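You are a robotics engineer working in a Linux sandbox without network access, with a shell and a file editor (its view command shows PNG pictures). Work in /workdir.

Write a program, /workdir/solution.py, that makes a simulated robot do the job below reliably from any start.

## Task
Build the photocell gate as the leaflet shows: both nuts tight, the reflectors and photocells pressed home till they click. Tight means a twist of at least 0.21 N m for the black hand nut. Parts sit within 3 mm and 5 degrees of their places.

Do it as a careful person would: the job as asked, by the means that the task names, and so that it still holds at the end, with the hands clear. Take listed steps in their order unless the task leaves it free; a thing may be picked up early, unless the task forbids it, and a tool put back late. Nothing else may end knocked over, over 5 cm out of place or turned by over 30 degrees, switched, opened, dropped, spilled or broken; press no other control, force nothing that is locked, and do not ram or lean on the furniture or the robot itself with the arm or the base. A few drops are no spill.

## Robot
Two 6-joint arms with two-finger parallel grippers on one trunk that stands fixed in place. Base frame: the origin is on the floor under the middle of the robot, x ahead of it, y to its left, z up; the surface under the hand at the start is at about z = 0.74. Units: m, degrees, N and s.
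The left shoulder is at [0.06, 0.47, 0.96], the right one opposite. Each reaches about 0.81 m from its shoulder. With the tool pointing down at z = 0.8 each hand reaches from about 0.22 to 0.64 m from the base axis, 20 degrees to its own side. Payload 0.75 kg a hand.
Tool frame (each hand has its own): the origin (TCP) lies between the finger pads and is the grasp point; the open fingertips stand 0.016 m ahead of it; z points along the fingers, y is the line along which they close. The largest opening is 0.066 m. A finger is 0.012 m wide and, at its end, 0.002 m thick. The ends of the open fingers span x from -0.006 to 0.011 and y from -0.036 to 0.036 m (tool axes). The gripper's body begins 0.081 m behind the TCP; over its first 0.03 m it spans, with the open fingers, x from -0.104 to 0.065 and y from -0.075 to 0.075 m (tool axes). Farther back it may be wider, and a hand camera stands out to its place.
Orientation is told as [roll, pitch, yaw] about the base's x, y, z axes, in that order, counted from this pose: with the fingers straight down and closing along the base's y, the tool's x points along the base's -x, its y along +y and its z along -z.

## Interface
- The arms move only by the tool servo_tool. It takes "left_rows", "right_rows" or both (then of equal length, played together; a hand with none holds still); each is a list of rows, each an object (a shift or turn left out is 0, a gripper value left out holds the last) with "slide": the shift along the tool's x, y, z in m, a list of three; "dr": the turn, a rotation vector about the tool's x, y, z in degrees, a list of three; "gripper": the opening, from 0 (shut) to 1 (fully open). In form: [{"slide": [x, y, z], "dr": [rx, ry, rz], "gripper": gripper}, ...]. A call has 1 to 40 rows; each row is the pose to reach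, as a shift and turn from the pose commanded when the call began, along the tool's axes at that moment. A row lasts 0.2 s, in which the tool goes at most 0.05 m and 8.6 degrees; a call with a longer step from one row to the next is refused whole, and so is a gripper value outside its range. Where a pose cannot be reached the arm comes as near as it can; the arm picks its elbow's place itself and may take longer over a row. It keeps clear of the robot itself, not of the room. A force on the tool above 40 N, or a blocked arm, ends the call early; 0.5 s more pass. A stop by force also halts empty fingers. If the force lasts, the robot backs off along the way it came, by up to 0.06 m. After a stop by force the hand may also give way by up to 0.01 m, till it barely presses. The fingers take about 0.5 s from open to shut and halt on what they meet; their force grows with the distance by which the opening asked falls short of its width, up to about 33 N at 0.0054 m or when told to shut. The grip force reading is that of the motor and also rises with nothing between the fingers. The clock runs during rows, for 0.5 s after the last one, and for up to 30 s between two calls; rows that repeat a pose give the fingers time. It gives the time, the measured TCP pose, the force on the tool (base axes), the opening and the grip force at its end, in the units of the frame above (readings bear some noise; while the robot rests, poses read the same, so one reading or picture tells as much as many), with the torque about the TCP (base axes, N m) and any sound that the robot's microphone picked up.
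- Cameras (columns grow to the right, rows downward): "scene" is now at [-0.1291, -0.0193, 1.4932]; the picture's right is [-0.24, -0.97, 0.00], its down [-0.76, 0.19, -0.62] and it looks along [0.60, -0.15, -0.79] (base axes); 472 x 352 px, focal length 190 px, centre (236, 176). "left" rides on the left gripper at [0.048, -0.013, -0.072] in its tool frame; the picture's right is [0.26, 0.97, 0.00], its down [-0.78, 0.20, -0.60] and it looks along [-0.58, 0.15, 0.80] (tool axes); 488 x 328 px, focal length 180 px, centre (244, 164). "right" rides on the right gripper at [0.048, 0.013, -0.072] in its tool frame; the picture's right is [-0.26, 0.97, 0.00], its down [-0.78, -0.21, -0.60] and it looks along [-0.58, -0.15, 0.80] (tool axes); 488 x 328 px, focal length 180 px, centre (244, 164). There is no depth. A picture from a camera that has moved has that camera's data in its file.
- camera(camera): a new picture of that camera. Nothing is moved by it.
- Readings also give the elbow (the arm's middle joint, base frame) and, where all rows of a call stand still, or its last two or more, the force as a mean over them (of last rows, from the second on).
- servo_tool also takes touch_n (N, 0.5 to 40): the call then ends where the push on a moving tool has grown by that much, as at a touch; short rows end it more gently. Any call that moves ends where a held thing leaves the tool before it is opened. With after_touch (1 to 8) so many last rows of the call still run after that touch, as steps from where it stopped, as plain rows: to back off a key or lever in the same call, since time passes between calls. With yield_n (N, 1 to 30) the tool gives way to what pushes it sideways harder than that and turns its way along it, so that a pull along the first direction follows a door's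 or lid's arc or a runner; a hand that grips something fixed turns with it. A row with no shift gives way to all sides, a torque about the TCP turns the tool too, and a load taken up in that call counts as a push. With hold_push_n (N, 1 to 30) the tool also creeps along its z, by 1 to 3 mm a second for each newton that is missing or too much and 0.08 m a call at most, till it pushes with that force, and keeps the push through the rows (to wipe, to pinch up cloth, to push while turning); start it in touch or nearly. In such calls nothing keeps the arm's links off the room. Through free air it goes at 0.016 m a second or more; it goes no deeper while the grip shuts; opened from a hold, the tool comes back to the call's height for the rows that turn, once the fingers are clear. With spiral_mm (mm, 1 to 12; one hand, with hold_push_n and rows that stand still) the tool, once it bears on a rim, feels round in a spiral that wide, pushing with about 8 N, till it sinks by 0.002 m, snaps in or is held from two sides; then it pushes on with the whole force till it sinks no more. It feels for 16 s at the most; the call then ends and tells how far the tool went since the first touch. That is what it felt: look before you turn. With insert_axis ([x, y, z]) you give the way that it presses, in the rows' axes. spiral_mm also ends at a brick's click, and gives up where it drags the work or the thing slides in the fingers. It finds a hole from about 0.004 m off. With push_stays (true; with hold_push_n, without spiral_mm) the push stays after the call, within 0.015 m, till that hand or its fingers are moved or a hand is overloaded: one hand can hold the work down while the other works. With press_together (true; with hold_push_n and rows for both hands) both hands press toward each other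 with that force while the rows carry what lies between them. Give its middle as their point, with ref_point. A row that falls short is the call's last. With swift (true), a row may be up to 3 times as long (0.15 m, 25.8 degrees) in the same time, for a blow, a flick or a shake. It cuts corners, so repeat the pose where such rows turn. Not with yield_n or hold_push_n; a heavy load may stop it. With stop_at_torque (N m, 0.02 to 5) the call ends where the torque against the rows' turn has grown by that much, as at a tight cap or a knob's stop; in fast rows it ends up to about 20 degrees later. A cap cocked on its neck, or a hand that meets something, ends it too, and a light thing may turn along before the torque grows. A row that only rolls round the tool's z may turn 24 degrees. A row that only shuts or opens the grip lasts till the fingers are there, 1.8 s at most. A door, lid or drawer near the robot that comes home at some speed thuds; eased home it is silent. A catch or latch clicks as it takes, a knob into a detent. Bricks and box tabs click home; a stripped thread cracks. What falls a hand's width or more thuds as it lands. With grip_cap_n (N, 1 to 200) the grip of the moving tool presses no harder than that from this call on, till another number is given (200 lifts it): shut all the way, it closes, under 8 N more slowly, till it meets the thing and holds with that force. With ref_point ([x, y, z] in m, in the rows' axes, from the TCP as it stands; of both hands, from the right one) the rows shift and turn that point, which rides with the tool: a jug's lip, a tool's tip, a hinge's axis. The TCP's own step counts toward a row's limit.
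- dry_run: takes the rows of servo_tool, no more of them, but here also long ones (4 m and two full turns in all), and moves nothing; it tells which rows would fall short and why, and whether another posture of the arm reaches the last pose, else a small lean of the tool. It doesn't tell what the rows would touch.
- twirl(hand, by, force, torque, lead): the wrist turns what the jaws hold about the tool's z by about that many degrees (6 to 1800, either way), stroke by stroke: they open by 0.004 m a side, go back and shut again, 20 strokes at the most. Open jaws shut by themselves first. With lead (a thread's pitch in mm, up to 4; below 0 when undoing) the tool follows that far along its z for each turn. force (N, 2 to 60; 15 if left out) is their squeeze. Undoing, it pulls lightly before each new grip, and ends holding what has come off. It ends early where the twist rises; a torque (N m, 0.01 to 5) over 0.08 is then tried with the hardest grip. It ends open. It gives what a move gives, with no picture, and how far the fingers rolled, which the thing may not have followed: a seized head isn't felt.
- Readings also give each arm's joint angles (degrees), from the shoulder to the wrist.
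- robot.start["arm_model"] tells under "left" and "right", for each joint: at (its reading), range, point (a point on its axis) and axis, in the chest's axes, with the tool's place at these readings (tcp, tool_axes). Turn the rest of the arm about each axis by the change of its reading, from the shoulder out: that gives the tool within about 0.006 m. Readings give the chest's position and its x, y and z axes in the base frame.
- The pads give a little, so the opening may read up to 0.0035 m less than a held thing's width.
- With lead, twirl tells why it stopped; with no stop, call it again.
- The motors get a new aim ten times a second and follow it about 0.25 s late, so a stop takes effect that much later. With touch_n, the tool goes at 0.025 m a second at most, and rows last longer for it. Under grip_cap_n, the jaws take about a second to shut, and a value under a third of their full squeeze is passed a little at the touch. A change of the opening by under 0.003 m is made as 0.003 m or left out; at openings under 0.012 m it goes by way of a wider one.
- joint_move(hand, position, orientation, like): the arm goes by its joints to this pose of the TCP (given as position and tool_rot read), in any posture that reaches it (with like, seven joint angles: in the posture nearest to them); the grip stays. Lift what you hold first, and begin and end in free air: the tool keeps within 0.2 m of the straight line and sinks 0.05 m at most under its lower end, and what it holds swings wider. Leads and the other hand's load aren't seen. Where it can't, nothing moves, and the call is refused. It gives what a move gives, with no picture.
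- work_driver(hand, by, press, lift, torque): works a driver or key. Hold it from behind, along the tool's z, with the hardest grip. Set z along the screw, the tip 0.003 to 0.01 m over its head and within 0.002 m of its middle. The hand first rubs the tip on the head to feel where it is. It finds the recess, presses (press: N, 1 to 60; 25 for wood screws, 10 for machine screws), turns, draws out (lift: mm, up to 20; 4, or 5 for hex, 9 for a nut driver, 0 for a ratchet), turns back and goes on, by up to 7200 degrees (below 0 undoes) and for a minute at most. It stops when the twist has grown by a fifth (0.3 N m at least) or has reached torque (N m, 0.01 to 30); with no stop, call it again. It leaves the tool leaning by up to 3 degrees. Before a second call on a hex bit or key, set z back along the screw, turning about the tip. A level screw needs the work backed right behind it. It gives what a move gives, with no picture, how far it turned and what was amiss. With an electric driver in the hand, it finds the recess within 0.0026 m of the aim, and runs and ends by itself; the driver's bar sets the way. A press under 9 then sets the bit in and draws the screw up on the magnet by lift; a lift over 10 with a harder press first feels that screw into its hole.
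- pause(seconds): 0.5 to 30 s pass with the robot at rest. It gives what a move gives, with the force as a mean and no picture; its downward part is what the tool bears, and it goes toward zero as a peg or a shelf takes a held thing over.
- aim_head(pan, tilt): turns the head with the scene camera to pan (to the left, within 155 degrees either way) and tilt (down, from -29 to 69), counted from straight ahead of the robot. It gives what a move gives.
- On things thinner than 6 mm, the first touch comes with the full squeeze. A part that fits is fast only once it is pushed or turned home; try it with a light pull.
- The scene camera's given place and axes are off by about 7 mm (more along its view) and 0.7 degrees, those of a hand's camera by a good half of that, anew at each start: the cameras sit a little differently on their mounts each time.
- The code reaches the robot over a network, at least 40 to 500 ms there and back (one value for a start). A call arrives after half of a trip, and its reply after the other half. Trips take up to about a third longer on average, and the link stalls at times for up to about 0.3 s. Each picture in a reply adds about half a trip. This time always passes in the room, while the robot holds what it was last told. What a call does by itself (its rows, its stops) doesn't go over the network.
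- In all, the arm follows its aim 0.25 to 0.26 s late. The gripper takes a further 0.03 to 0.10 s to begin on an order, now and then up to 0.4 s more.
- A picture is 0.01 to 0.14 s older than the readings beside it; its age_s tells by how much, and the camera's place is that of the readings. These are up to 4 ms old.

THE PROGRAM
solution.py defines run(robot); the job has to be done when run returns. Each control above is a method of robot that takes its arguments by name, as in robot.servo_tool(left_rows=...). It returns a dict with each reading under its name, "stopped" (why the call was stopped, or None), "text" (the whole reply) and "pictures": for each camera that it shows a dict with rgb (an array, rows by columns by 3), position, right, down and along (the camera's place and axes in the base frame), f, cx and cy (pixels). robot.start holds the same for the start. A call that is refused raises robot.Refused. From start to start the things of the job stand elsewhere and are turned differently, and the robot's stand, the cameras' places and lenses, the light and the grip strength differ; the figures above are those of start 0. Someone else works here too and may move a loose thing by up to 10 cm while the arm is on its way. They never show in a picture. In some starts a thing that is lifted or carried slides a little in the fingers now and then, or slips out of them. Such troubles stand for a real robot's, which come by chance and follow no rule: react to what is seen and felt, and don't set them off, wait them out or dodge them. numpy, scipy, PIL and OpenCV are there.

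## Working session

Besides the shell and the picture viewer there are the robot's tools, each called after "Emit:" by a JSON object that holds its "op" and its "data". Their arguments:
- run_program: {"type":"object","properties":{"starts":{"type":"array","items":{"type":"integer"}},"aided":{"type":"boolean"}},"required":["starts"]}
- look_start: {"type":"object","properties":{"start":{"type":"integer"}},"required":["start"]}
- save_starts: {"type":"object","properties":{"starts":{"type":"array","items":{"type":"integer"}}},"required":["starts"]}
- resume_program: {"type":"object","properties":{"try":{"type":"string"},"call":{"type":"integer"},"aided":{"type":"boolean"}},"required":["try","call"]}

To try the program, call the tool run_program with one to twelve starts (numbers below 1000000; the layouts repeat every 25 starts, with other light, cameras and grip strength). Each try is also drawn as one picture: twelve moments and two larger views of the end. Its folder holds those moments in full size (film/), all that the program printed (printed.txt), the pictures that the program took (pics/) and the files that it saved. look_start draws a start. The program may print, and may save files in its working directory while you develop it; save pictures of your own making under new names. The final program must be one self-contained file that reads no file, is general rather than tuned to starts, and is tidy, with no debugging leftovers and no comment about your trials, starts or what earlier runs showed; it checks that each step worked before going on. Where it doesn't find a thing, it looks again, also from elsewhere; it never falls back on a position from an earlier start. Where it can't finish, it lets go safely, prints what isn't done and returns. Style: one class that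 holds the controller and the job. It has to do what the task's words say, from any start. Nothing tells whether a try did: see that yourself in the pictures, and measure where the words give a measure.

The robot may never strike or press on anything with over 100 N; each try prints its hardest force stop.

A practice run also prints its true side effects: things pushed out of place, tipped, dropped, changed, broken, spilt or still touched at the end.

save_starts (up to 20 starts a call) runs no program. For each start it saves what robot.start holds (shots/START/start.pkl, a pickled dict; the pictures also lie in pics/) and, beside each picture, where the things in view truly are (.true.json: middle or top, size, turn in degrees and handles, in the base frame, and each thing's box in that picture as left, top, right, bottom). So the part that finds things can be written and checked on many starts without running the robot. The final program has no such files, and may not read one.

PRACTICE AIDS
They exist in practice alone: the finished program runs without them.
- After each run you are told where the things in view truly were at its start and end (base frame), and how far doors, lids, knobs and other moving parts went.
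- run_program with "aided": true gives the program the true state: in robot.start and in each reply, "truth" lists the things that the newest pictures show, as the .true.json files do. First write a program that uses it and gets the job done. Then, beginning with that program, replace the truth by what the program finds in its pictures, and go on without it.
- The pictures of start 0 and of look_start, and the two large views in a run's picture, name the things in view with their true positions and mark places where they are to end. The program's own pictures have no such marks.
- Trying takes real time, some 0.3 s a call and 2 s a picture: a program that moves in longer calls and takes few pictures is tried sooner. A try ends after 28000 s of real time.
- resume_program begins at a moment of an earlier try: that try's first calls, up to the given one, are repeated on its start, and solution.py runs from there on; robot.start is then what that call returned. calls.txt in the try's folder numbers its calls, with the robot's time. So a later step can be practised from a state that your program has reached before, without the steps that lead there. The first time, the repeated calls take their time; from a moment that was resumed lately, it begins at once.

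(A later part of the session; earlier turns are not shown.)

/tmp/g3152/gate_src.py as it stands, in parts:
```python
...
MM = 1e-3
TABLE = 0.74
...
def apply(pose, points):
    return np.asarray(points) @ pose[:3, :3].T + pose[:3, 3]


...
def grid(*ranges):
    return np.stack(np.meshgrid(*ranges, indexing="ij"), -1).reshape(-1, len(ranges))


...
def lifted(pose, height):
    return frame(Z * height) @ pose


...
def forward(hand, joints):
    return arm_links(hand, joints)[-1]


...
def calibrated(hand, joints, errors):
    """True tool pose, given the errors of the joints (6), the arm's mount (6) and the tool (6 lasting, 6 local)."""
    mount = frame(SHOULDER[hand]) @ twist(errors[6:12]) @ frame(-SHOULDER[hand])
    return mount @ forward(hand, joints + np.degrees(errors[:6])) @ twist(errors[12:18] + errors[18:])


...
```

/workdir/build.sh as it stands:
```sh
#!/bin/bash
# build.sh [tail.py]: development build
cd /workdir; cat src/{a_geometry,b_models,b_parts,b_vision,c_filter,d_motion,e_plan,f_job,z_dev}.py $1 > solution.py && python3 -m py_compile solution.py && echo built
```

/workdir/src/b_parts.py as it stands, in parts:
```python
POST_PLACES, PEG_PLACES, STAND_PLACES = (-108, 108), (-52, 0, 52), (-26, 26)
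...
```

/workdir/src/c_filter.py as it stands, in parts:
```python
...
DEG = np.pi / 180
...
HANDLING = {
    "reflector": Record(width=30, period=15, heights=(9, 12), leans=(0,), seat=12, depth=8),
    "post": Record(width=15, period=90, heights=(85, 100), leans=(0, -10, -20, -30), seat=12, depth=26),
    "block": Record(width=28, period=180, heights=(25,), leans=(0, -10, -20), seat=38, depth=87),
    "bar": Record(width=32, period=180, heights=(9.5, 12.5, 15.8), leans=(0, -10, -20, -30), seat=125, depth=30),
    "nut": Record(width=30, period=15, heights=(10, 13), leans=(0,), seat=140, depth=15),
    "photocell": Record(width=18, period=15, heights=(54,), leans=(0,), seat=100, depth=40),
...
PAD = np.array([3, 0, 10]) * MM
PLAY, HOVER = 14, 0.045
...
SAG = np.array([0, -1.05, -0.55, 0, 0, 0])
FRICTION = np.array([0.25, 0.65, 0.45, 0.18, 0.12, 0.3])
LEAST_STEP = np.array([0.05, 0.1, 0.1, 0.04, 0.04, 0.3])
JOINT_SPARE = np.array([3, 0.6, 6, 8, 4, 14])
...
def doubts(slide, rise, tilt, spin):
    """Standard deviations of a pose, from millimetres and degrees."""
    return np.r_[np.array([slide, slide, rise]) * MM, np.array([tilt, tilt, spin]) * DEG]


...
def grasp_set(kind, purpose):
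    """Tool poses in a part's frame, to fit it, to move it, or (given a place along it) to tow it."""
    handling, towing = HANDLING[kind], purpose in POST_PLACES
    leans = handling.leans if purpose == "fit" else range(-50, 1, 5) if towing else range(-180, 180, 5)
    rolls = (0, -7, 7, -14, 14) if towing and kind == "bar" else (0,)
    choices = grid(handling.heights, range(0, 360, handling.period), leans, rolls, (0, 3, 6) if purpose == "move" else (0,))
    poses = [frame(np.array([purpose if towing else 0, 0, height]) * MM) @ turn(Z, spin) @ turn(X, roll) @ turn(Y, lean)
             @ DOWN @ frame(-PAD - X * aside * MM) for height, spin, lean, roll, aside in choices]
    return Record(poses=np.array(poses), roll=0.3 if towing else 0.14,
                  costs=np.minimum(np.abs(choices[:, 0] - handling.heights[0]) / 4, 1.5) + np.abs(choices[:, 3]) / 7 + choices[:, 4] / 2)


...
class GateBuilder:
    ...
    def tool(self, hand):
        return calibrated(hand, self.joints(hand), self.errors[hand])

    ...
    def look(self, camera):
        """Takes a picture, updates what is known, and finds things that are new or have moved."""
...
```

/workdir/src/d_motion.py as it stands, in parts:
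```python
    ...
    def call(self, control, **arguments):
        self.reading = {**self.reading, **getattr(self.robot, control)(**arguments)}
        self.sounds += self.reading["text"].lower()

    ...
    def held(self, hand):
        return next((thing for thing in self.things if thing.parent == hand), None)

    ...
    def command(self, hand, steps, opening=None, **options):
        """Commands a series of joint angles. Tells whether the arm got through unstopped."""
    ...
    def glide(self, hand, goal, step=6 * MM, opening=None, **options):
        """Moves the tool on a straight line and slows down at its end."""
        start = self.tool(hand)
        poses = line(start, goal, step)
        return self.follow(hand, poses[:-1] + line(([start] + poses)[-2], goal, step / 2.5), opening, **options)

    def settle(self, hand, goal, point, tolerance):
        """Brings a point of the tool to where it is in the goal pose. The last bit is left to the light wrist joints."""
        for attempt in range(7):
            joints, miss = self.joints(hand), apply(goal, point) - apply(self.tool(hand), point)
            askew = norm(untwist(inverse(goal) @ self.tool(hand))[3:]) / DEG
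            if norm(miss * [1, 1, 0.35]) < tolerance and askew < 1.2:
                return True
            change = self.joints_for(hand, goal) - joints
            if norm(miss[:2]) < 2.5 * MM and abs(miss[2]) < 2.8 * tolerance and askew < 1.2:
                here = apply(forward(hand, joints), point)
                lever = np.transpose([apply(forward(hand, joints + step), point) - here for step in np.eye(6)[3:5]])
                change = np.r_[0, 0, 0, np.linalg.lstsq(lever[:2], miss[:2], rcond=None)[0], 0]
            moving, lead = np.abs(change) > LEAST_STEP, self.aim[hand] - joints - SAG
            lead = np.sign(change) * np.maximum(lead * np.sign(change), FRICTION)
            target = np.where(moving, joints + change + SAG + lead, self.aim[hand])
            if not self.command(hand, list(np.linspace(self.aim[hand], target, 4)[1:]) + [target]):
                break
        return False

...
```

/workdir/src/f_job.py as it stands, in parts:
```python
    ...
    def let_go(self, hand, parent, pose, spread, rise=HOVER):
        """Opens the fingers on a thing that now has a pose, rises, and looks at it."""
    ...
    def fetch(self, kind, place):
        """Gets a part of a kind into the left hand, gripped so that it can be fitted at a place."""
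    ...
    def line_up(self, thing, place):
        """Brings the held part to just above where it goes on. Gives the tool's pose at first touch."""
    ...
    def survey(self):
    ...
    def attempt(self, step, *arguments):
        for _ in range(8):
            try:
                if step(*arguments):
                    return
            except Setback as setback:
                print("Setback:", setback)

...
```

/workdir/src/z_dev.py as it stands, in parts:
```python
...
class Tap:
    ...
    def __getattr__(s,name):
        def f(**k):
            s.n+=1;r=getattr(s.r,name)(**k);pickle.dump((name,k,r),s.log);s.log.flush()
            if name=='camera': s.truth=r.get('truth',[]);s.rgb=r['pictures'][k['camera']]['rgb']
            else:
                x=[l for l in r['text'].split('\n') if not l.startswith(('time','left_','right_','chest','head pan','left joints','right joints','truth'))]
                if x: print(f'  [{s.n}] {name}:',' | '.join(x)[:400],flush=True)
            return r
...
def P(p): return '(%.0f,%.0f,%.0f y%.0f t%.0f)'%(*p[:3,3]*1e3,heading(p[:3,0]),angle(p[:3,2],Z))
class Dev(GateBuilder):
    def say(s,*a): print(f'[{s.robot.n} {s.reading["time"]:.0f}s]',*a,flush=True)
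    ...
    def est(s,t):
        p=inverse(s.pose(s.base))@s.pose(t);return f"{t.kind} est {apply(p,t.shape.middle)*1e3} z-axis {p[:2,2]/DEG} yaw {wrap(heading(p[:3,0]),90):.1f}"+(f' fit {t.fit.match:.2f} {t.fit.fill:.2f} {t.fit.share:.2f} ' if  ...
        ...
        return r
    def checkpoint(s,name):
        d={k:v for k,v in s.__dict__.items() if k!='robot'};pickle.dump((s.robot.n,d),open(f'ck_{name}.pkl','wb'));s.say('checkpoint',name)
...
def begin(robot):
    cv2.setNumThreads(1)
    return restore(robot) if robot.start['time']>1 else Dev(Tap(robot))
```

```bash
cd /workdir; python3 - <<'EOF'
import re
p='src/c_filter.py';s=open(p).read()
s=s.replace('''"reflector": Record(width=30, period=15, heights=(9, 12), leans=(0,), seat=12, depth=8),''','''"reflector": Record(width=30, period=15, heights=(10.5, 13), leans=(0,), seat=14, depth=6),''')
s=s.replace('''heights=(10, 13), leans=(0,), seat=140''','''heights=(11.5, 14), leans=(0,), seat=140''')
s=s.replace('''heights=(9.5, 12.5, 15.8)''','''heights=(10.5, 13, 15.8)''')
s=s.replace('''    choices = grid(handling.heights, range(0, 360, handling.period), leans, rolls, (0, 3, 6) if purpose == "move" else (0,))
''','''    asides = (0, 3, 6) if purpose == "move" else (-PAD[0] / MM,) if kind == "nut" else (0,)
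    choices = grid(handling.heights, range(0, 360, handling.period), leans, rolls, asides)
''')
s=s.replace('''LEAST_STEP =''','''STIFFNESS = np.array([3.3, 3.3, 3.3, 0.9, 0.9, 0.21])
LEAST_STEP =''')
open(p,'w').write(s)
p='src/d_motion.py';s=open(p).read()
s=s.replace('''                here = apply(forward(hand, joints), point)
                lever = np.transpose([apply(forward(hand, joints + step), point) - here for step in np.eye(6)[3:5]])
                change = np.r_[0, 0, 0, np.linalg.lstsq(lever[:2], miss[:2], rcond=None)[0], 0]
''','''                change = np.r_[0, 0, 0, np.linalg.lstsq(self.swings(hand, point)[:2, 3:5], miss[:2], rcond=None)[0], 0]
''')
s=s.replace('''    def settle(self''','''    def swings(self, hand, point):
        """How far a point of the tool goes for a degree of each joint."""
        joints, errors = self.joints(hand), self.errors[hand]
        return np.transpose([apply(calibrated(hand, joints + step / 2, errors), point)
                             - apply(calibrated(hand, joints - step / 2, errors), point) for step in np.eye(6)])

    def bear(self, hand, point, forces):
        """Makes a point of the tool push with a series of forces, by the give of the joints."""
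        rest, torques = self.joints(hand) + SAG, np.array(forces) @ self.swings(hand, point) / DEG
        return self.command(hand, list(rest + torques / STIFFNESS))

    def settle(self''')
open(p,'w').write(s)
p='src/z_dev.py';s=open(p).read()
s=s.replace("if not l.startswith(('time',","if not (l.startswith('stops so far') and 'stopped' not in r['text']) and not l.startswith(('time',")
s=s.replace('''    def checkpoint(s,name):''','''    def command(s,hand,steps,opening=None,**o):
        q0=s.joints(hand);a0=s.aim[hand];r=super().command(hand,steps,opening,**o)
        with open('moves.pkl','ab') as f: pickle.dump((s.robot.n,hand,q0,a0,np.array(steps),s.joints(hand),s.reading[hand+'_ft_force'],s.reading[hand+'_torque'],s.aim_known[hand],getattr(s.held(hand),'kind',None)),f)
        return r
    def checkpoint(s,name):''')
open(p,'w').write(s)
EOF
cat > t3.py <<'EOF'
STEPS=[('reflector',p) for p in PEG_PLACES]+[(k,p) for k in ('post','block') for p in POST_PLACES]+[('bar',0)]+[('nut',p) for p in POST_PLACES]+[('photocell',p) for p in PEG_PLACES]
def fit(g,kind,place):
    t=g.held('left')
    if not t:
        t=g.fetch(kind,place);g.call('pause',seconds=.5);g.checkpoint(f'{kind}{place}')
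    H=HANDLING[kind];depth=H.depth*MM
    for k in range(4):
        touch=g.line_up(t,place);g.look('left');g.say(g.est(t))
        sunk=lambda:(touch[2,3]-g.tool('left')[2,3])*1e3
        def rep(w): g.look('left');g.say(w,'sunk %.1f'%sunk(),g.reading['left_ft_force'],g.reading['left_torque'],g.est(t))
        g.glide('left',lifted(touch,-min(depth,8*MM)-1*MM),2*MM);rep('probe')
        if kind=='nut' or sunk()>3: break
        g.bear('left',t.local[:3,3],[-Z*f for f in (6,9,12,12)]);rep('bear')
        if sunk()>3: break
        g.glide('left',lifted(touch,8*MM))
    else: raise RuntimeError('not in')
    if kind=='nut':
        g.call('pause',seconds=.5);g.checkpoint(f'on{place}');raise RuntimeError('nut')
    if depth>8*MM:
        g.glide('left',lifted(touch,-depth+4*MM*(kind=='block')),4*MM);rep('down')
    if kind!='block':
        g.sounds=''
        for f in (12,20,28,34) if kind in ('reflector','photocell') else (12,):
            g.bear('left',t.local[:3,3],[-Z*(f-4),-Z*f,-Z*f]);rep(f'press {f}')
            if 'heard' in g.sounds: break
        g.bear('left',t.local[:3,3],[-Z*f/2,-Z*0])
    pose=g.pose(t)
    if kind=='block': pose=lifted(pose,TABLE+H.seat*MM-pose[2,3])
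    g.let_go('left',g.base,pose,doubts(1,1,1,1),rise=HOVER+0.085*(kind=='block'));g.say('DONE',g.est(t));t.seat=place;g.fitted[kind,place]=t
    return True
def run(robot):
    g=begin(robot)
    if not g.base:
        g.survey();g.attempt(g.place_base);g.say('base',P(g.base.local));g.call('pause',seconds=.5);g.checkpoint('base')
    for step in STEPS:
        if step not in g.fitted:
            g.attempt(fit,g,*step)
            if step not in g.fitted: g.say('FAILED',step);return
EOF
./build.sh t3.py
```

```text
built
```

Emit:
{"op": "run_program", "data": {"starts": [11,20,3,5], "aided": true}}

```text
start 11: the program crashed; ended at 837 s after 471 calls; force stops 0; side effects: gate bar is still touched; picture: runs/014_start11/film.png
truly, at the start (base frame, m): gate base middle [0.475, 0.045, 0.759], turned -88.0 degrees; gate post middle [0.56, 0.296, 0.816], turned -90.0 degrees; guide block middle [0.487, 0.239, 0.755], turned 149.0 degrees; gate post middle [0.56, 0.244, 0.816], turned -90.0 degrees; guide block middle [0.344, 0.157, 0.755], turned 114.0 degrees; cross bar middle [0.591, 0.072, 0.747], turned -98.0 degrees; black hand nut middle [0.376, -0.057, 0.748], turned -166.0 degrees; black hand nut middle [0.492, -0.205, 0.748], turned -122.0 degrees; barrel photocell middle [0.611, -0.14, 0.785], turned 149.0 degrees; reflector middle [0.534, -0.322, 0.747], turned 129.0 degrees; barrel photocell middle [0.421, -0.251, 0.783], turned -168.0 degrees; reflector middle [0.336, -0.19, 0.747], turned -48.0 degrees; barrel photocell middle [0.552, -0.173, 0.783], turned 76.0 degrees; reflector middle [0.387, 0.054, 0.747], turned -50.0 degrees
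truly, at the end (base frame, m): gate base middle [0.405, 0.424, 0.759], turned -79.0 degrees; gate post middle [0.384, 0.53, 0.825], turned -79.0 degrees; guide block middle [0.385, 0.53, 0.793], turned -79.0 degrees; gate post middle [0.425, 0.318, 0.825], turned 11.0 degrees; guide block middle [0.425, 0.318, 0.793], turned 101.0 degrees; cross bar middle [0.403, 0.426, 0.908], turned -79.0 degrees; black hand nut middle [0.376, -0.057, 0.748], turned -166.0 degrees; black hand nut middle [0.492, -0.205, 0.748], turned -122.0 degrees; barrel photocell middle [0.611, -0.14, 0.785], turned 149.0 degrees; reflector middle [0.395, 0.475, 0.761], turned -113.0 degrees; barrel photocell middle [0.421, -0.251, 0.783], turned -168.0 degrees; reflector middle [0.405, 0.424, 0.761], turned 12.0 degrees; barrel photocell middle [0.552, -0.173, 0.783], turned 76.0 degrees; reflector middle [0.414, 0.373, 0.761], turned -23.0 degrees
.8, -0.4, 19.1] [0.22, 0.34, 0.0] bar est [ -1.5  -4.9 164.1] z-axis [0.5 2.1] yaw 0.1 fit 0.75 0.97 0.57 TRUE [  1.2  -4.3 164. ] tilt 2 yaw 0
[421 766s] bear sunk -1.6 [3.9, -0.7, 13.6] [0.04, 0.28, 0.07] bar est [ -1.4  -4.9 164.3] z-axis [0.4 2.1] yaw 0.1 fit 0.76 0.98 0.57 TRUE [  1.2  -4.3 164. ] tilt 2 yaw 0
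[431 781s]     settle True 5 [1.1 0.7 0.1] -> [-0.2  0.2  0.1]
[432 781s] bar est [ -0.4  -0.1 166. ] z-axis [-0.  -0.3] yaw -0.0 fit 0.88 0.99 0.58 TRUE [  2.2   0.6 166. ] tilt 1 yaw 0
[434 785s] probe sunk -1.4 [3.0, 0.0, 20.1] [0.15, 0.36, 0.13] bar est [ -0.9  -6.2 164.1] z-axis [0.1 2. ] yaw -0.1 fit 0.81 0.99 0.58 TRUE [  1.   -5.3 164. ] tilt 1 yaw 0
[436 787s] bear sunk -1.6 [3.9, -1.3, 13.7] [0.06, 0.3, 0.09] bar est [ -1.   -6.1 164.3] z-axis [0.1 2.1] yaw -0.0 fit 0.83 0.99 0.58 TRUE [  1.   -5.3 164. ] tilt 1 yaw 0
[448 805s]     settle False 7 [1.4 0.6 1. ] -> [ 1.  -1.8  1.6]
[449 805s] bar est [  1.7   0.8 164.7] z-axis [-0.2  0.1] yaw -0.0 fit 0.88 0.98 0.58 TRUE [  4.3   1.2 164. ] tilt 1 yaw 0
[451 808s] probe sunk -1.6 [0.7, 0.9, 20.1] [0.1, 0.44, 0.04] bar est [ -0.8  -5.1 164.3] z-axis [0.1 1.9] yaw -0.2 fit 0.86 0.98 0.57 TRUE [  1.2  -4.3 164. ] tilt 1 yaw 0
[453 811s] bear sunk -1.9 [4.3, -2.1, 13.7] [0.06, 0.25, 0.15] bar est [ -0.8  -5.  164.6] z-axis [-0.  2.] yaw -0.2 fit 0.87 0.98 0.57 TRUE [  1.2  -4.3 165. ] tilt 1 yaw -1
[465 829s]     settle False 7 [0.8 0.3 0.7] -> [-0.2 -0.5 -1.3]
[466 829s] bar est [  0.2  -0.3 167.5] z-axis [0.  0.2] yaw 0.1 fit 0.89 0.98 0.57 TRUE [  3.1   0.4 167. ] tilt 1 yaw 0
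[468 832s] probe sunk -1.6 [1.6, 0.1, 18.8] [0.14, 0.38, 0.02] bar est [ -1.2  -4.5 164.3] z-axis [0.4 1.8] yaw -0.3 fit 0.77 0.97 0.58 TRUE [  1.4  -3.3 164. ] tilt 1 yaw -1
[470 834s] bear sunk -1.8 [3.2, -1.8, 13.6] [0.08, 0.26, 0.11] bar est [ -1.   -4.4 164.5] z-axis [0.3 1.9] yaw -0.3 fit 0.78 0.98 0.58 TRUE [  1.4  -3.3 164. ] tilt 1 yaw -1
Traceback (most recent call last):
  File "solution.py", line 1477, in run
    g.attempt(fit,g,*step)
    ~~~~~~~~~^^^^^^^^^^^^^
  File "solution.py", line 1363, in attempt
    if step(*arguments):
       ~~~~^^^^^^^^^^^^
  File "solution.py", line 1456, in fit
    else: raise RuntimeError('not in')
          ^^^^^^^^^^^^^^^^^^^^^^^^^^^^
RuntimeError: not in

start 20: the program ran to its end; ended at 622 s after 351 calls; force stops 0; side effects: none; picture: runs/014_start20/film.png
truly, at the start (base frame, m): gate base middle [0.357, 0.027, 0.759], turned 82.0 degrees; gate post middle [0.56, 0.296, 0.816], turned -90.0 degrees; guide block middle [0.404, 0.247, 0.755], turned 106.0 degrees; gate post middle [0.56, 0.244, 0.816], turned -90.0 degrees; guide block middle [0.384, 0.343, 0.755], turned -90.0 degrees; cross bar middle [0.493, 0.091, 0.747], turned 86.0 degrees; black hand nut middle [0.526, -0.1, 0.748], turned 166.0 degrees; black hand nut middle [0.546, -0.223, 0.748], turned -50.0 degrees; barrel photocell middle [0.372, -0.199, 0.783], turned 0.0 degrees; reflector middle [0.617, -0.393, 0.747], turned -116.0 degrees; barrel photocell middle [0.653, -0.23, 0.783], turned 142.0 degrees; reflector middle [0.482, -0.311, 0.747], turned -50.0 degrees; barrel photocell middle [0.611, -0.032, 0.783], turned 150.0 degrees; reflector middle [0.546, -0.396, 0.747], turned -114.0 degrees
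truly, at the end (base frame, m): gate base middle [0.367, 0.247, 0.759], turned 83.0 degrees; gate post middle [0.38, 0.354, 0.825], turned -97.0 degrees; guide block middle [0.408, 0.393, 0.754], turned -95.0 degrees; gate post middle [0.355, 0.139, 0.826], turned -7.0 degrees; guide block middle [0.355, 0.139, 0.793], turned -97.0 degrees; cross bar middle [0.493, 0.091, 0.747], turned 86.0 degrees; black hand nut middle [0.526, -0.1, 0.748], turned 166.0 degrees; barrel photocell middle [0.372, -0.199, 0.783], turned 0.0 degrees; reflector middle [0.373, 0.299, 0.761], turned -33.0 degrees; barrel photocell middle [0.653, -0.23, 0.783], turned 142.0 degrees; reflector middle [0.361, 0.196, 0.761], turned 22.0 degrees; barrel photocell middle [0.611, -0.032, 0.783], turned 150.0 degrees; reflector middle [0.367, 0.247, 0.761], turned -46.0 degrees
3.6] z-axis [-0.  -0.1] yaw -0.0 fit 0.87 0.89 0.72 TRUE [107.8   0.1 115. ] tilt 0 yaw 1
[290 520s] probe sunk 4.0 [1.3, 0.2, 12.1] [0.11, 0.36, -0.08] post est [107.7  -1.5 105.4] z-axis [-0.1  0.3] yaw -0.0 fit 0.73 0.85 0.61 TRUE [106.9  -1.  107. ] tilt 0 yaw 1
[292 523s] down sunk 25.6 [2.3, -0.3, 2.2] [0.08, 0.06, -0.01] post est [108.   -0.9  83.8] z-axis [-0.1  0.1] yaw -0.0 fit 0.65 0.83 0.57 TRUE [107.8   0.1  86. ] tilt 1 yaw 1
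[294 525s] press 12 sunk 26.0 [3.0, -1.5, 9.8] [0.06, -0.05, 0.04] post est [108.   -0.9  83.5] z-axis [-0.2 -0. ] yaw -0.0 fit 0.66 0.83 0.57 TRUE [107.8   0.1  85. ] tilt 1 yaw 1
[299 532s] DONE post est [107.9  -0.2  83.4] z-axis [-0.2  0.4] yaw -0.1 fit 0.92 0.93 0.83 TRUE [107.8   0.1  85. ] tilt 0 yaw 0
[299 532s] pick left block (382,481,740 y1 t0) lean 0
[311 554s]   holds 27.0 in hand off [-0.5  0.2  0.4 -0.1 -0.8 -0.3] 0.92 0.68
[312 555s] checkpoint block-108
[324 579s]     settle False 7 [-1.1 -0.2 -0.4] -> [-1.5 -0.3 -0. ]
[325 579s] block est [-107.2   -2.4  140.4] z-axis [-0.3  0. ] yaw -0.3 fit 0.90 1.00 0.79 TRUE [-107.4   -3.1  143. ] tilt 1 yaw 0
[327 582s] probe sunk -2.4 [2.0, -1.2, 15.9] [0.35, 0.3, -0.14] block est [-110.5   -4.9  139.4] z-axis [0.8 0.8] yaw 0.0 fit 0.82 1.00 0.79 TRUE [-111.1   -5.6  143. ] tilt 1 yaw 0
[329 584s] bear sunk -2.1 [1.8, -0.8, 14.0] [0.13, 0.23, 0.05] block est [-109.6   -4.3  139.1] z-axis [0.6 0.4] yaw 0.1 fit 0.82 1.00 0.79 TRUE [-110.3   -4.5  142. ] tilt 1 yaw 0
[342 605s]     settle True 6 [ 0.1  0.9 -0.5] -> [ 0.  -0.2  0.4]
[343 605s] block est [-107.    -0.7  140.2] z-axis [-0. -0.] yaw 0.2 fit 0.93 1.00 0.79 TRUE [-107.7   -1.1  143. ] tilt 1 yaw 0
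[345 608s] probe sunk 8.8 [0.7, -0.9, 3.2] [0.08, 0.05, 0.11] block est [-107.7   -0.9  128.4] z-axis [0.1 0.2] yaw 0.0 fit 0.90 1.00 0.75 TRUE [-108.7   -1.3  131. ] tilt 0 yaw 0
[347 614s] down sunk 80.5 [0.0, 1.4, 8.0] [0.14, 0.11, 0.07] block est [-107.7   -1.2   56.7] z-axis [0.3 0.3] yaw -0.2 fit 0.94 0.97 0.52 TRUE [-108.7   -1.3   59. ] tilt 0 yaw 0
[351 622s] DONE block est [-108.5   -0.9   51.1] z-axis [0.1 0.1] yaw -0.2 fit 0.98 0.96 0.61 TRUE [-108.7   -1.3   53. ] tilt 0 yaw 0
Setback: no block can be got hold of
Setback: no block can be got hold of
Setback: no block can be got hold of
Setback: no block can be got hold of
Setback: no block can be got hold of
Setback: no block can be got hold of
Setback: no block can be got hold of
Setback: no block can be got hold of
[351 622s] FAILED ('block', 108)

start 3: the program crashed; ended at 769 s after 468 calls; force stops 0; side effects: gate nut is still touched; picture: runs/014_start3/film.png
truly, at the start (base frame, m): gate base middle [0.41, 0.052, 0.759], turned -3.0 degrees; gate post middle [0.56, 0.296, 0.816], turned -90.0 degrees; guide block middle [0.262, 0.256, 0.755], turned -24.0 degrees; gate post middle [0.56, 0.244, 0.816], turned -90.0 degrees; guide block middle [0.485, 0.165, 0.755], turned -11.0 degrees; cross bar middle [0.61, 0.059, 0.747], turned -81.0 degrees; black hand nut middle [0.529, -0.119, 0.748], turned 174.0 degrees; black hand nut middle [0.703, -0.182, 0.748], turned 120.0 degrees; barrel photocell middle [0.387, -0.217, 0.783], turned -116.0 degrees; reflector middle [0.445, -0.137, 0.747], turned 144.0 degrees; barrel photocell middle [0.538, -0.043, 0.783], turned -89.0 degrees; reflector middle [0.367, -0.281, 0.747], turned 156.0 degrees; barrel photocell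 middle [0.527, -0.251, 0.783], turned -87.0 degrees; reflector middle [0.53, -0.301, 0.747], turned -128.0 degrees
truly, at the end (base frame, m): gate base middle [0.375, 0.257, 0.759], turned 68.0 degrees; gate post middle [0.335, 0.156, 0.825], turned -112.0 degrees; guide block middle [0.416, 0.357, 0.793], turned 68.0 degrees; gate post middle [0.415, 0.356, 0.825], turned -22.0 degrees; guide block middle [0.335, 0.156, 0.793], turned 68.0 degrees; cross bar middle [0.376, 0.256, 0.875], turned -112.0 degrees; black hand nut middle [0.416, 0.355, 0.899], turned -3.0 degrees; black hand nut middle [0.703, -0.182, 0.748], turned 120.0 degrees; barrel photocell middle [0.387, -0.217, 0.783], turned -116.0 degrees; reflector middle [0.394, 0.305, 0.761], turned -163.0 degrees; barrel photocell middle [0.538, -0.043, 0.783], turned -89.0 degrees; reflector middle [0.375, 0.257, 0.761], turned -164.0 degrees; barrel photocell middle [0.527, -0.251, 0.783], turned -87.0 degrees; reflector middle [0.355, 0.208, 0.761], turned -90.0 degrees
.52 TRUE [  1.7   3.9 164. ] tilt 1 yaw 0
[404 660s] bear sunk -2.5 [1.7, -1.1, 14.4] [0.02, 0.1, -0.09] bar est [  0.8   4.7 163.7] z-axis [-0.  -1.4] yaw 0.3 fit 0.85 0.93 0.52 TRUE [  0.7   3.5 164. ] tilt 1 yaw 0
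[412 670s]     settle True 3 [-0.2 -0.6  0.4] -> [0.2 0.1 0.4]
[413 670s] bar est [ -0.2   0.7 164.4] z-axis [-0.1  0.2] yaw 0.2 fit 0.85 0.94 0.52 TRUE [ -0.   0. 165.] tilt 0 yaw 0
[415 673s] probe sunk 11.1 [0.5, -1.0, 0.9] [0.0, 0.12, 0.09] bar est [ -0.2   0.7 150.1] z-axis [-0.   0.2] yaw -0.4 fit 0.35 0.75 0.52 TRUE [ -0.   0. 151.] tilt 5 yaw 0
[417 675s] down sunk 27.0 [-0.5, 1.5, 8.5] [0.29, 0.09, -0.16] bar est [ -0.9   1.  134.2] z-axis [ 0.2 -0.2] yaw -0.3 fit 0.81 0.94 0.48 TRUE [ -0.4   0.9 135. ] tilt 0 yaw 0
[419 677s] press 12 sunk 27.2 [-0.1, -1.0, 12.2] [-0.02, 0.04, -0.07] bar est [ -0.9   0.8 134. ] z-axis [ 0.1 -0.1] yaw -0.2 fit 0.81 0.94 0.49 TRUE [ -0.4   0.9 135. ] tilt 0 yaw 0
[424 683s] DONE bar est [ -0.5   1.3 133.9] z-axis [-0.2  0.1] yaw -0.1 fit 0.92 1.00 0.68 TRUE [ -0.   0. 135.] tilt 0 yaw 0
[424 683s] pick right nut (534,-116,740 y-3 t0) lean 5
[435 707s]   holds 27.2 in hand off [ 1.3 -0.1  1.1  0.2  1.9  0.1] 0.82 0.97
[442 719s]   put at (320,0,740 y46 t0) now (321,-0,740 y44 t0) 0.84 1.00
[442 719s] pick left nut (321,-0,740 y44 t0) lean 0
[451 740s]   holds 28.4 in hand off [-1.2 -0.1 -2.4  0.4  1.2  0.1] 0.78 0.99
[452 742s] checkpoint nut-108
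[464 765s]     settle False 7 [-1.4 -0.2 -2.1] -> [-0.2  0.6 -0.6]
[465 765s] nut est [-107.7    1.4  166.3] z-axis [ 0.  -0.6] yaw 15.2 fit 0.82 0.98 0.76 TRUE [-105.5   -0.6  169. ] tilt 3 yaw 13
[467 768s] probe sunk -0.3 [2.4, -0.7, 14.8] [0.22, 0.08, -0.01] nut est [-107.5    3.8  162.5] z-axis [ 0.  -1.7] yaw 14.7 fit 0.82 0.96 0.76 TRUE [-106.4    4.5  165. ] tilt 6 yaw 14
[468 769s] checkpoint on-108
Traceback (most recent call last):
  File "solution.py", line 1477, in run
    g.attempt(fit,g,*step)
    ~~~~~~~~~^^^^^^^^^^^^^
  File "solution.py", line 1363, in attempt
    if step(*arguments):
       ~~~~^^^^^^^^^^^^
  File "solution.py", line 1458, in fit
    g.call('pause',seconds=.5);g.checkpoint(f'on{place}');raise RuntimeError('nut')
                                                          ^^^^^^^^^^^^^^^^^^^^^^^^^
RuntimeError: nut

start 5: the program crashed; ended at 850 s after 429 calls; force stops 0; side effects: gate bar is still touched; picture: runs/014_start5/film.png
truly, at the start (base frame, m): gate base middle [0.488, 0.024, 0.759], turned -95.0 degrees; gate post middle [0.56, 0.296, 0.816], turned -90.0 degrees; guide block middle [0.546, 0.395, 0.755], turned -52.0 degrees; gate post middle [0.56, 0.244, 0.816], turned -90.0 degrees; guide block middle [0.337, -0.026, 0.755], turned 42.0 degrees; cross bar middle [0.376, 0.27, 0.747], turned -26.0 degrees; black hand nut middle [0.292, -0.258, 0.748], turned -164.0 degrees; black hand nut middle [0.465, -0.298, 0.748], turned 61.0 degrees; barrel photocell middle [0.604, -0.03, 0.783], turned -62.0 degrees; reflector middle [0.513, -0.211, 0.747], turned 101.0 degrees; barrel photocell middle [0.589, 0.096, 0.783], turned 71.0 degrees; reflector middle [0.394, -0.229, 0.747], turned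 148.0 degrees; barrel photocell middle [0.382, -0.146, 0.783], turned -151.0 degrees; reflector middle [0.575, -0.085, 0.747], turned -177.0 degrees
truly, at the end (base frame, m): gate base middle [0.399, 0.246, 0.759], turned -73.0 degrees; gate post middle [0.367, 0.349, 0.825], turned -73.0 degrees; guide block middle [0.367, 0.349, 0.793], turned -73.0 degrees; gate post middle [0.43, 0.143, 0.825], turned -73.0 degrees; guide block middle [0.431, 0.143, 0.793], turned 107.0 degrees; cross bar middle [0.396, 0.249, 0.908], turned -73.0 degrees; black hand nut middle [0.292, -0.258, 0.748], turned -164.0 degrees; black hand nut middle [0.465, -0.298, 0.748], turned 61.0 degrees; barrel photocell middle [0.604, -0.03, 0.783], turned -62.0 degrees; reflector middle [0.383, 0.296, 0.761], turned 163.0 degrees; barrel photocell middle [0.589, 0.096, 0.783], turned 71.0 degrees; reflector middle [0.414, 0.196, 0.761], turned -163.0 degrees; barrel photocell middle [0.382, -0.146, 0.783], turned -151.0 degrees; reflector middle [0.399, 0.246, 0.761], turned -86.0 degrees
, 0.19, -0.04] bar est [ -3.   -2.9 163.5] z-axis [1.2 1.2] yaw -0.4 fit 0.75 0.94 0.50 TRUE [ -1.8  -2.6 164. ] tilt 1 yaw 0
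[380 772s] bear sunk -0.7 [-0.7, -1.1, 13.1] [-0.03, -0.09, 0.07] bar est [ -3.3  -2.4 163.4] z-axis [1.3 1. ] yaw -0.4 fit 0.76 0.94 0.50 TRUE [ -1.5  -1.6 164. ] tilt 1 yaw 0
[392 792s]     settle False 7 [ 1.7 -0.6  1.5] -> [0.8 0.1 0.4]
[393 792s] bar est [  1.4   1.  165.9] z-axis [ 0.1 -0.1] yaw -0.2 fit 0.86 0.98 0.50 TRUE [  2.5   1.3 166. ] tilt 0 yaw 0
[395 796s] probe sunk -0.8 [-1.1, 1.2, 14.6] [0.14, 0.18, -0.07] bar est [ -1.4  -1.6 163.5] z-axis [0.8 0.9] yaw -0.3 fit 0.76 0.97 0.50 TRUE [ -1.2  -0.7 164. ] tilt 1 yaw 0
[397 799s] bear sunk -0.8 [-0.2, -0.2, 13.7] [-0.01, -0.11, 0.02] bar est [ -1.8  -1.  163.5] z-axis [0.8 0.8] yaw -0.2 fit 0.76 0.97 0.50 TRUE [ -1.2  -0.7 164. ] tilt 1 yaw 0
[409 819s]     settle False 7 [ 1.3 -0.2  1. ] -> [ 0.6 -0.3 -0.2]
[410 819s] bar est [  1.8   0.6 166.5] z-axis [ 0.1 -0. ] yaw 0.1 fit 0.86 0.97 0.50 TRUE [  2.5   1.3 167. ] tilt 0 yaw 0
[412 823s] probe sunk -0.9 [-1.0, -0.6, 15.3] [0.18, 0.13, 0.18] bar est [ -1.5  -2.6 163.6] z-axis [1.1 0.8] yaw -0.4 fit 0.74 0.94 0.50 TRUE [ -0.6  -1.9 164. ] tilt 1 yaw 0
[414 825s] bear sunk -0.8 [-1.4, 1.6, 13.0] [-0.1, -0.08, 0.03] bar est [ -1.6  -1.9 163.5] z-axis [1.  0.7] yaw -0.3 fit 0.74 0.95 0.50 TRUE [ -0.3  -1.  164. ] tilt 1 yaw 0
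[423 841s]     settle True 4 [ 1.8 -0.3  1.6] -> [ 0.1 -0.3 -0.2]
[424 841s] bar est [  1.7   0.3 166.5] z-axis [-0.  -0.1] yaw -0.5 fit 0.87 0.97 0.50 TRUE [  2.2   0.4 167. ] tilt 0 yaw 0
[426 844s] probe sunk -1.1 [2.1, -1.6, 15.7] [0.2, 0.1, -0.1] bar est [ -2.8  -2.4 163.8] z-axis [1.3 0.9] yaw -0.3 fit 0.72 0.91 0.50 TRUE [ -1.8  -2.6 164. ] tilt 1 yaw 0
[428 847s] bear sunk -1.1 [2.5, -1.8, 15.4] [0.21, 0.04, 0.01] bar est [ -3.1  -2.5 163.8] z-axis [1.4 0.9] yaw -0.4 fit 0.73 0.91 0.50 TRUE [ -2.5  -1.3 164. ] tilt 1 yaw 0
Traceback (most recent call last):
  File "solution.py", line 1477, in run
    g.attempt(fit,g,*step)
    ~~~~~~~~~^^^^^^^^^^^^^
  File "solution.py", line 1363, in attempt
    if step(*arguments):
       ~~~~^^^^^^^^^^^^
  File "solution.py", line 1456, in fit
    else: raise RuntimeError('not in')
          ^^^^^^^^^^^^^^^^^^^^^^^^^^^^
RuntimeError: not in
```

```bash
cd /workdir; grep -v "^  File\|^    \|Traceback" runs/014_start3/printed.txt | cut -c1-210
```

```text
[27 58s] tow base (413,56,741 y177 t0) 22.6 ('left', '(382,259,741 y-111 t0)', ['block'])
[27 58s] pick left block (489,169,740 y79 t0) lean 0
[35 72s]   holds 26.9 in hand off [ 1.5 -0.  -0.6 -0.1 -0.3 -0. ] 0.84 0.96
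[43 90s]   put at (500,460,740 y179 t0) now (502,460,740 y179 t0) 0.92 0.97
[43 90s] tow base (413,56,741 y177 t0) 22.6 ('left', '(382,259,741 y-111 t0)', [])
[76 138s] base (379,263,740 y-112 t0)
[77 139s] checkpoint base
[77 139s] pick right reflector (449,-134,740 y-1 t0) lean 0
[88 162s]   holds 28.6 in hand off [-0.4 -0.   1.1  0.1 -1.2  0.1] 0.96 0.99
[95 173s]   put at (320,20,740 y17 t0) now (319,21,740 y18 t0) 0.89 1.00
[95 173s] pick left reflector (319,21,740 y18 t0) lean 0
[104 194s]   holds 28.9 in hand off [ 0.5  0.1 -1.4 -0.2 -1.1 -0. ] 0.95 0.99
[105 195s] checkpoint reflector-52
[113 208s]     settle True 4 [-1.   1.5 -1.3] -> [ 0.   0.1 -0.1]
[114 208s] reflector est [-51.6  -0.2  30.9] z-axis [ 0.  -0.2] yaw -14.7 fit 0.97 0.99 0.74 TRUE [-50.7   0.   32. ] tilt 1 yaw 40
[116 210s] probe sunk 5.7 [-7.6, 2.3, 8.1] [0.06, 0.08, 0.02] reflector est [-52.7  -0.   21.4] z-axis [ 0.2 -0.2] yaw -15.5 fit 0.99 0.99 0.74 TRUE [-51.6  -0.4  22. ] tilt 1 yaw 39
[118 212s] press 12 sunk 5.9 [-4.6, 1.3, 12.6] [0.06, -0.12, 0.06] reflector est [-52.7   0.1  21.3] z-axis [ 0.1 -0.2] yaw -15.5 fit 1.00 0.99 0.74 TRUE [-51.6  -0.4  22. ] tilt 1 yaw 39
  [119] servo_tool: heard: snap
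[120 214s] press 20 sunk 7.2 [1.0, 0.4, 20.3] [0.15, 0.1, -0.01] reflector est [-52.6  -0.3  20.1] z-axis [ 0.1 -0.1] yaw -15.4 fit 0.98 0.99 0.74 TRUE [-51.6  -0.4  21. ] tilt 0 yaw 39
[125 220s] DONE reflector est [-51.8  -0.   20.1] z-axis [0.1 0.2] yaw -15.4 fit 0.98 0.99 1.00 TRUE [-51.6  -0.4  21. ] tilt 0 yaw 39
[125 220s] pick right reflector (371,-279,740 y-0 t0) lean 0
[135 238s]   holds 28.2 in hand off [-0.7 -0.   0.5  0.2 -1.2  0. ] 0.95 0.99
[142 253s]   put at (320,20,740 y17 t0) now (320,22,740 y16 t0) 0.89 1.00
[142 253s] pick left reflector (320,22,740 y16 t0) lean 0
[151 274s]   holds 28.8 in hand off [ 0.1  0.1 -1.6 -0.1 -1.1  0. ] 0.94 0.99
[152 276s] checkpoint reflector0
[157 284s]     settle True 1 [-0.6  0.2 -0.7] -> [ 0.3 -0.   0.1]
[158 284s] reflector est [ 0.  -0.2 30.8] z-axis [-0.1  0.2] yaw -29.7 fit 0.99 0.99 0.75 TRUE [ 0.9  0.4 32. ] tilt 1 yaw 38
[160 287s] probe sunk 6.3 [1.0, -0.1, 7.1] [0.08, 0.11, 0.0] reflector est [-0.6 -0.2 20.9] z-axis [0.1 0.1] yaw -30.0 fit 0.99 0.99 0.74 TRUE [-0.  0. 22.] tilt 1 yaw 38
[162 288s] press 12 sunk 6.3 [-0.2, -1.2, 11.6] [0.12, 0.02, 0.02] reflector est [-0.6 -0.2 20.9] z-axis [0.  0.2] yaw -30.0 fit 0.99 0.99 0.74 TRUE [-0.  0. 22.] tilt 1 yaw 38
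  [163] servo_tool: heard: snap
[164 290s] press 20 sunk 7.3 [-1.7, 1.6, 21.2] [0.04, 0.06, -0.05] reflector est [-0.7 -0.6 19.9] z-axis [0.1 0.2] yaw -30.0 fit 0.99 0.99 0.74 TRUE [-0.  0. 21.] tilt 0 yaw 38
[169 296s] DONE reflector est [ 0.1 -0.1 20. ] z-axis [0.2 0.7] yaw -29.9 fit 0.98 0.99 1.00 TRUE [-0.  0. 21.] tilt 0 yaw 38
[169 296s] pick right reflector (534,-299,740 y-0 t0) lean 10
[179 316s]   holds 28.8 in hand off [ 0.7 -0.1 -1.5 -0.  -0.6 -0. ] 0.90 0.99
[186 331s]   put at (340,20,740 y15 t0) now (339,22,740 y15 t0) 0.95 1.00
[186 331s] pick left reflector (339,22,740 y15 t0) lean 0
[195 352s]   holds 28.8 in hand off [ 0.3  0.  -1.2 -0.1 -1.3 -0. ] 0.93 0.99
[196 353s] checkpoint reflector52
[207 370s]     settle False 7 [-0.3 -1.5 -1.3] -> [0.6 1.  1.1]
[208 370s] reflector est [53.  -0.2 29.3] z-axis [-0.4  0.1] yaw -29.6 fit 0.99 0.99 0.74 TRUE [53.9  0.2 31. ] tilt 1 yaw 23
[210 372s] probe sunk 1.1 [-8.0, 6.5, 12.4] [0.0, -0.1, -0.05] reflector est [53.3  1.9 26. ] z-axis [-0.1 -0.2] yaw -29.8 fit 0.92 0.99 0.74 TRUE [55.3  1.9 28. ] tilt 5 yaw 22
[212 374s] bear sunk 1.2 [1.1, -2.2, 11.7] [0.21, 0.07, 0.01] reflector est [53.1  1.9 25.8] z-axis [ 0.  -0.1] yaw -29.9 fit 0.90 0.99 0.74 TRUE [54.   2.4 28. ] tilt 6 yaw 22
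[219 382s]     settle True 2 [-1.  -0.3 -0.9] -> [-0.  -0.3  0.8]
[220 382s] reflector est [51.7  0.1 29.8] z-axis [0.4 0.9] yaw -30.1 fit 0.93 0.99 0.74 TRUE [52.9 -0.2 31. ] tilt 6 yaw 22
[222 385s] probe sunk 5.8 [2.3, -1.1, 6.4] [0.13, 0.08, -0.12] reflector est [51.   0.3 21.4] z-axis [0.5 0.9] yaw -30.0 fit 0.91 0.99 0.73 TRUE [52.5  0.7 23. ] tilt 5 yaw 22
[224 386s] press 12 sunk 6.6 [-1.0, 2.0, 11.4] [-0.02, -0.07, -0.05] reflector est [51.2 -0.3 20.7] z-axis [0.6 1.5] yaw -30.0 fit 0.96 0.99 0.73 TRUE [52.9 -0.2 22. ] tilt 1 yaw 22
  [225] servo_tool: heard: snap
[226 388s] press 20 sunk 8.2 [3.6, -2.7, 20.5] [0.2, 0.02, 0.01] reflector est [51.  -0.1 19.3] z-axis [0.5 1.5] yaw -29.8 fit 0.94 0.99 0.73 TRUE [52.9 -0.2 21. ] tilt 0 yaw 22
[231 394s] DONE reflector est [51.8  0.1 19.3] z-axis [0.5 1.1] yaw -29.7 fit 0.94 0.99 1.00 TRUE [52.9 -0.2 21. ] tilt 0 yaw 22
[231 394s] pick left post (565,248,745 y90 t0) lean 0
[239 409s]   holds 14.2 in hand off [-1.8  0.3  0.2 -0.2  0.8  0.1] 0.73 0.68
[240 411s] checkpoint post-108
[251 430s]     settle False 7 [-1.   0.1 -0.8] -> [ 0.1 -0.8 -0.5]
[252 430s] post est [-108.5   -0.4  113.5] z-axis [0.1 0. ] yaw 0.1 fit 0.82 0.81 0.62 TRUE [-107.5   -3.5  119. ] tilt 1 yaw 1
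[254 433s] probe sunk 7.6 [0.3, 0.8, 5.2] [0.14, 0.15, 0.11] post est [-108.6    0.8  101.9] z-axis [ 0.  -0.2] yaw -0.5 fit 0.80 0.78 0.51 TRUE [-107.    -2.2  107. ] tilt 1 yaw 1
[256 435s] down sunk 25.1 [2.3, 0.8, 3.2] [0.04, 0.07, -0.13] post est [-109.3    1.    84.4] z-axis [ 0.  -0.1] yaw -0.0 fit 0.82 0.76 0.48 TRUE [-107.    -2.2   90. ] tilt 1 yaw 1
[258 437s] press 12 sunk 28.1 [4.4, -1.8, 4.5] [0.07, -0.11, 0.04] post est [-109.1    1.4   81.3] z-axis [ 0.  -0.1] yaw -0.2 fit 0.83 0.75 0.47 TRUE [-107.    -2.2   86. ] tilt 1 yaw 1
[263 443s] DONE post est [-108.4    1.5   80.9] z-axis [-0.   0.3] yaw -0.5 fit 0.93 0.81 0.83 TRUE [-107.7   -0.4   85. ] tilt 0 yaw 0
[263 443s] pick left post (565,300,745 y90 t0) lean 0
[271 455s]   holds 14.2 in hand off [ 0.4 -0.   1.3 -0.2 -1.1 -0.1] 0.83 0.57
[272 456s] checkpoint post108
[277 464s]     settle True 1 [-0.3 -1.5 -0.5] -> [0.2 0.3 0.7]
[278 464s] post est [108.1  -0.  112.3] z-axis [-0.1 -0.1] yaw 0.2 fit 0.76 0.72 0.75 TRUE [109.4  -1.1 117. ] tilt 1 yaw 0
[280 467s] probe sunk 7.1 [-0.8, 3.1, 3.9] [0.03, 0.0, 0.04] post est [106.5   0.4 102.4] z-axis [ 0.2 -0.3] yaw -0.2 fit 0.74 0.65 0.64 TRUE [108.1  -0.6 107. ] tilt 0 yaw 0
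[282 469s] down sunk 24.6 [1.9, 0.1, 3.2] [0.14, -0.03, 0.05] post est [107.4   1.1  84.8] z-axis [ 0.1 -0.2] yaw -0.0 fit 0.72 0.68 0.60 TRUE [109.   -0.2  89. ] tilt 0 yaw 0
[284 471s] press 12 sunk 28.7 [2.8, -3.1, 7.7] [0.01, -0.05, 0.0] post est [106.7   0.2  80.8] z-axis [0.4 0. ] yaw -0.3 fit 0.65 0.64 0.59 TRUE [108.1  -0.6  85. ] tilt 0 yaw 0
[289 477s] DONE post est [107.2   1.   80.8] z-axis [-0.2  0.7] yaw -0.5 fit 0.91 0.71 0.83 TRUE [108.1  -0.6  85. ] tilt 0 yaw 0
[289 477s] pick left block (266,261,740 y66 t0) lean 0
[299 495s]   holds 26.9 in hand off [ 0.4  0.   0.7 -0.2 -0.3 -0.3] 0.84 0.83
[300 496s] checkpoint block-108
[317 526s]     settle False 7 [-0.3  0.2 -1.2] -> [-0.5  1.6 -0.8]
[318 526s] block est [-107.2    1.5  143.1] z-axis [-0.6 -0.2] yaw 0.9 fit 0.91 0.88 0.79 TRUE [-105.8    0.4  146. ] tilt 1 yaw 1
[320 529s] probe sunk 8.9 [0.1, 0.5, 1.9] [0.0, 0.03, 0.08] block est [-108.6   -0.1  129.8] z-axis [ 0.3 -0.2] yaw -0.3 fit 0.88 0.90 0.77 TRUE [-107.3   -1.3  133. ] tilt 0 yaw 0
[322 534s] down sunk 81.7 [-0.3, -0.5, 3.3] [0.04, 0.07, 0.03] block est [-108.     1.2   57. ] z-axis [ 0.2 -0.3] yaw -0.2 fit 0.89 0.89 0.52 TRUE [-106.8    0.    60. ] tilt 0 yaw 0
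[326 541s] DONE block est [-107.9    1.2   51.5] z-axis [ 0.1 -0.4] yaw 0.0 fit 0.96 0.97 0.67 TRUE [-107.2    0.9   53. ] tilt 0 yaw 0
[326 541s] pick left block (501,459,740 y179 t0) lean 0
[334 554s]   holds 26.9 in hand off [-0.3  0.1  1.5 -0.2 -0.7 -0.2] 0.90 0.95
[335 556s] checkpoint block108
[347 578s]     settle False 7 [ 0.7 -0.1 -0.6] -> [ 1.9 -1.5  1.5]
[348 578s] block est [106.7  -1.7 141.3] z-axis [0.3 0.4] yaw 0.2 fit 0.91 0.96 0.79 TRUE [107.9  -2.8 144. ] tilt 1 yaw 0
[350 581s] probe sunk 8.5 [0.1, -1.1, 3.3] [0.12, 0.07, 0.05] block est [107.4  -0.3 130.7] z-axis [-0.3  0.3] yaw -0.1 fit 0.89 0.94 0.77 TRUE [109.4  -1.1 133. ] tilt 1 yaw 0
[352 586s] down sunk 82.4 [1.3, -1.5, 3.3] [0.08, 0.06, -0.08] block est [107.4   1.1  56.8] z-axis [ 0. -0.] yaw 0.0 fit 0.89 0.91 0.49 TRUE [108.6   0.7  59. ] tilt 0 yaw 0
[356 593s] DONE block est [108.    0.8  50.9] z-axis [-0.1 -0.3] yaw 0.0 fit 0.97 0.98 0.57 TRUE [108.6   0.7  53. ] tilt 0 yaw 0
[356 593s] tow bar (616,63,740 y99 t0) 5.7 ('left', '(511,118,740 y131 t0)', [])
[376 619s] pick left bar (509,118,740 y131 t0) lean 0
[387 636s]   holds 31.6 in hand off [ 0.6 -0.2 -0.1 -0.1 -0.3 -0.4] 0.81 0.94
[388 638s] checkpoint bar0
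[399 656s]     settle False 7 [-0.5 -0.1  0.5] -> [-0.9 -0.6 -1.4]
[400 656s] bar est [ -0.9   1.3 166.1] z-axis [ 0.4 -0.4] yaw 0.4 fit 0.78 0.94 0.52 TRUE [ -0.9  -0.4 167. ] tilt 1 yaw 1
[402 658s] probe sunk -2.6 [-2.2, -0.3, 18.9] [0.32, -0.01, 0.13] bar est [  0.8   4.9 163.8] z-axis [-0.  -1.4] yaw 0.2 fit 0.84 0.94 0.52 TRUE [  1.7   3.9 164. ] tilt 1 yaw 0
[404 660s] bear sunk -2.5 [1.7, -1.1, 14.4] [0.02, 0.1, -0.09] bar est [  0.8   4.7 163.7] z-axis [-0.  -1.4] yaw 0.3 fit 0.85 0.93 0.52 TRUE [  0.7   3.5 164. ] tilt 1 yaw 0
[412 670s]     settle True 3 [-0.2 -0.6  0.4] -> [0.2 0.1 0.4]
[413 670s] bar est [ -0.2   0.7 164.4] z-axis [-0.1  0.2] yaw 0.2 fit 0.85 0.94 0.52 TRUE [ -0.   0. 165.] tilt 0 yaw 0
[415 673s] probe sunk 11.1 [0.5, -1.0, 0.9] [0.0, 0.12, 0.09] bar est [ -0.2   0.7 150.1] z-axis [-0.   0.2] yaw -0.4 fit 0.35 0.75 0.52 TRUE [ -0.   0. 151.] tilt 5 yaw 0
[417 675s] down sunk 27.0 [-0.5, 1.5, 8.5] [0.29, 0.09, -0.16] bar est [ -0.9   1.  134.2] z-axis [ 0.2 -0.2] yaw -0.3 fit 0.81 0.94 0.48 TRUE [ -0.4   0.9 135. ] tilt 0 yaw 0
[419 677s] press 12 sunk 27.2 [-0.1, -1.0, 12.2] [-0.02, 0.04, -0.07] bar est [ -0.9   0.8 134. ] z-axis [ 0.1 -0.1] yaw -0.2 fit 0.81 0.94 0.49 TRUE [ -0.4   0.9 135. ] tilt 0 yaw 0
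[424 683s] DONE bar est [ -0.5   1.3 133.9] z-axis [-0.2  0.1] yaw -0.1 fit 0.92 1.00 0.68 TRUE [ -0.   0. 135.] tilt 0 yaw 0
[424 683s] pick right nut (534,-116,740 y-3 t0) lean 5
[435 707s]   holds 27.2 in hand off [ 1.3 -0.1  1.1  0.2  1.9  0.1] 0.82 0.97
[442 719s]   put at (320,0,740 y46 t0) now (321,-0,740 y44 t0) 0.84 1.00
[442 719s] pick left nut (321,-0,740 y44 t0) lean 0
[451 740s]   holds 28.4 in hand off [-1.2 -0.1 -2.4  0.4  1.2  0.1] 0.78 0.99
[452 742s] checkpoint nut-108
[464 765s]     settle False 7 [-1.4 -0.2 -2.1] -> [-0.2  0.6 -0.6]
[465 765s] nut est [-107.7    1.4  166.3] z-axis [ 0.  -0.6] yaw 15.2 fit 0.82 0.98 0.76 TRUE [-105.5   -0.6  169. ] tilt 3 yaw 13
[467 768s] probe sunk -0.3 [2.4, -0.7, 14.8] [0.22, 0.08, -0.01] nut est [-107.5    3.8  162.5] z-axis [ 0.  -1.7] yaw 14.7 fit 0.82 0.96 0.76 TRUE [-106.4    4.5  165. ] tilt 6 yaw 14
[468 769s] checkpoint on-108
RuntimeError: nut
```

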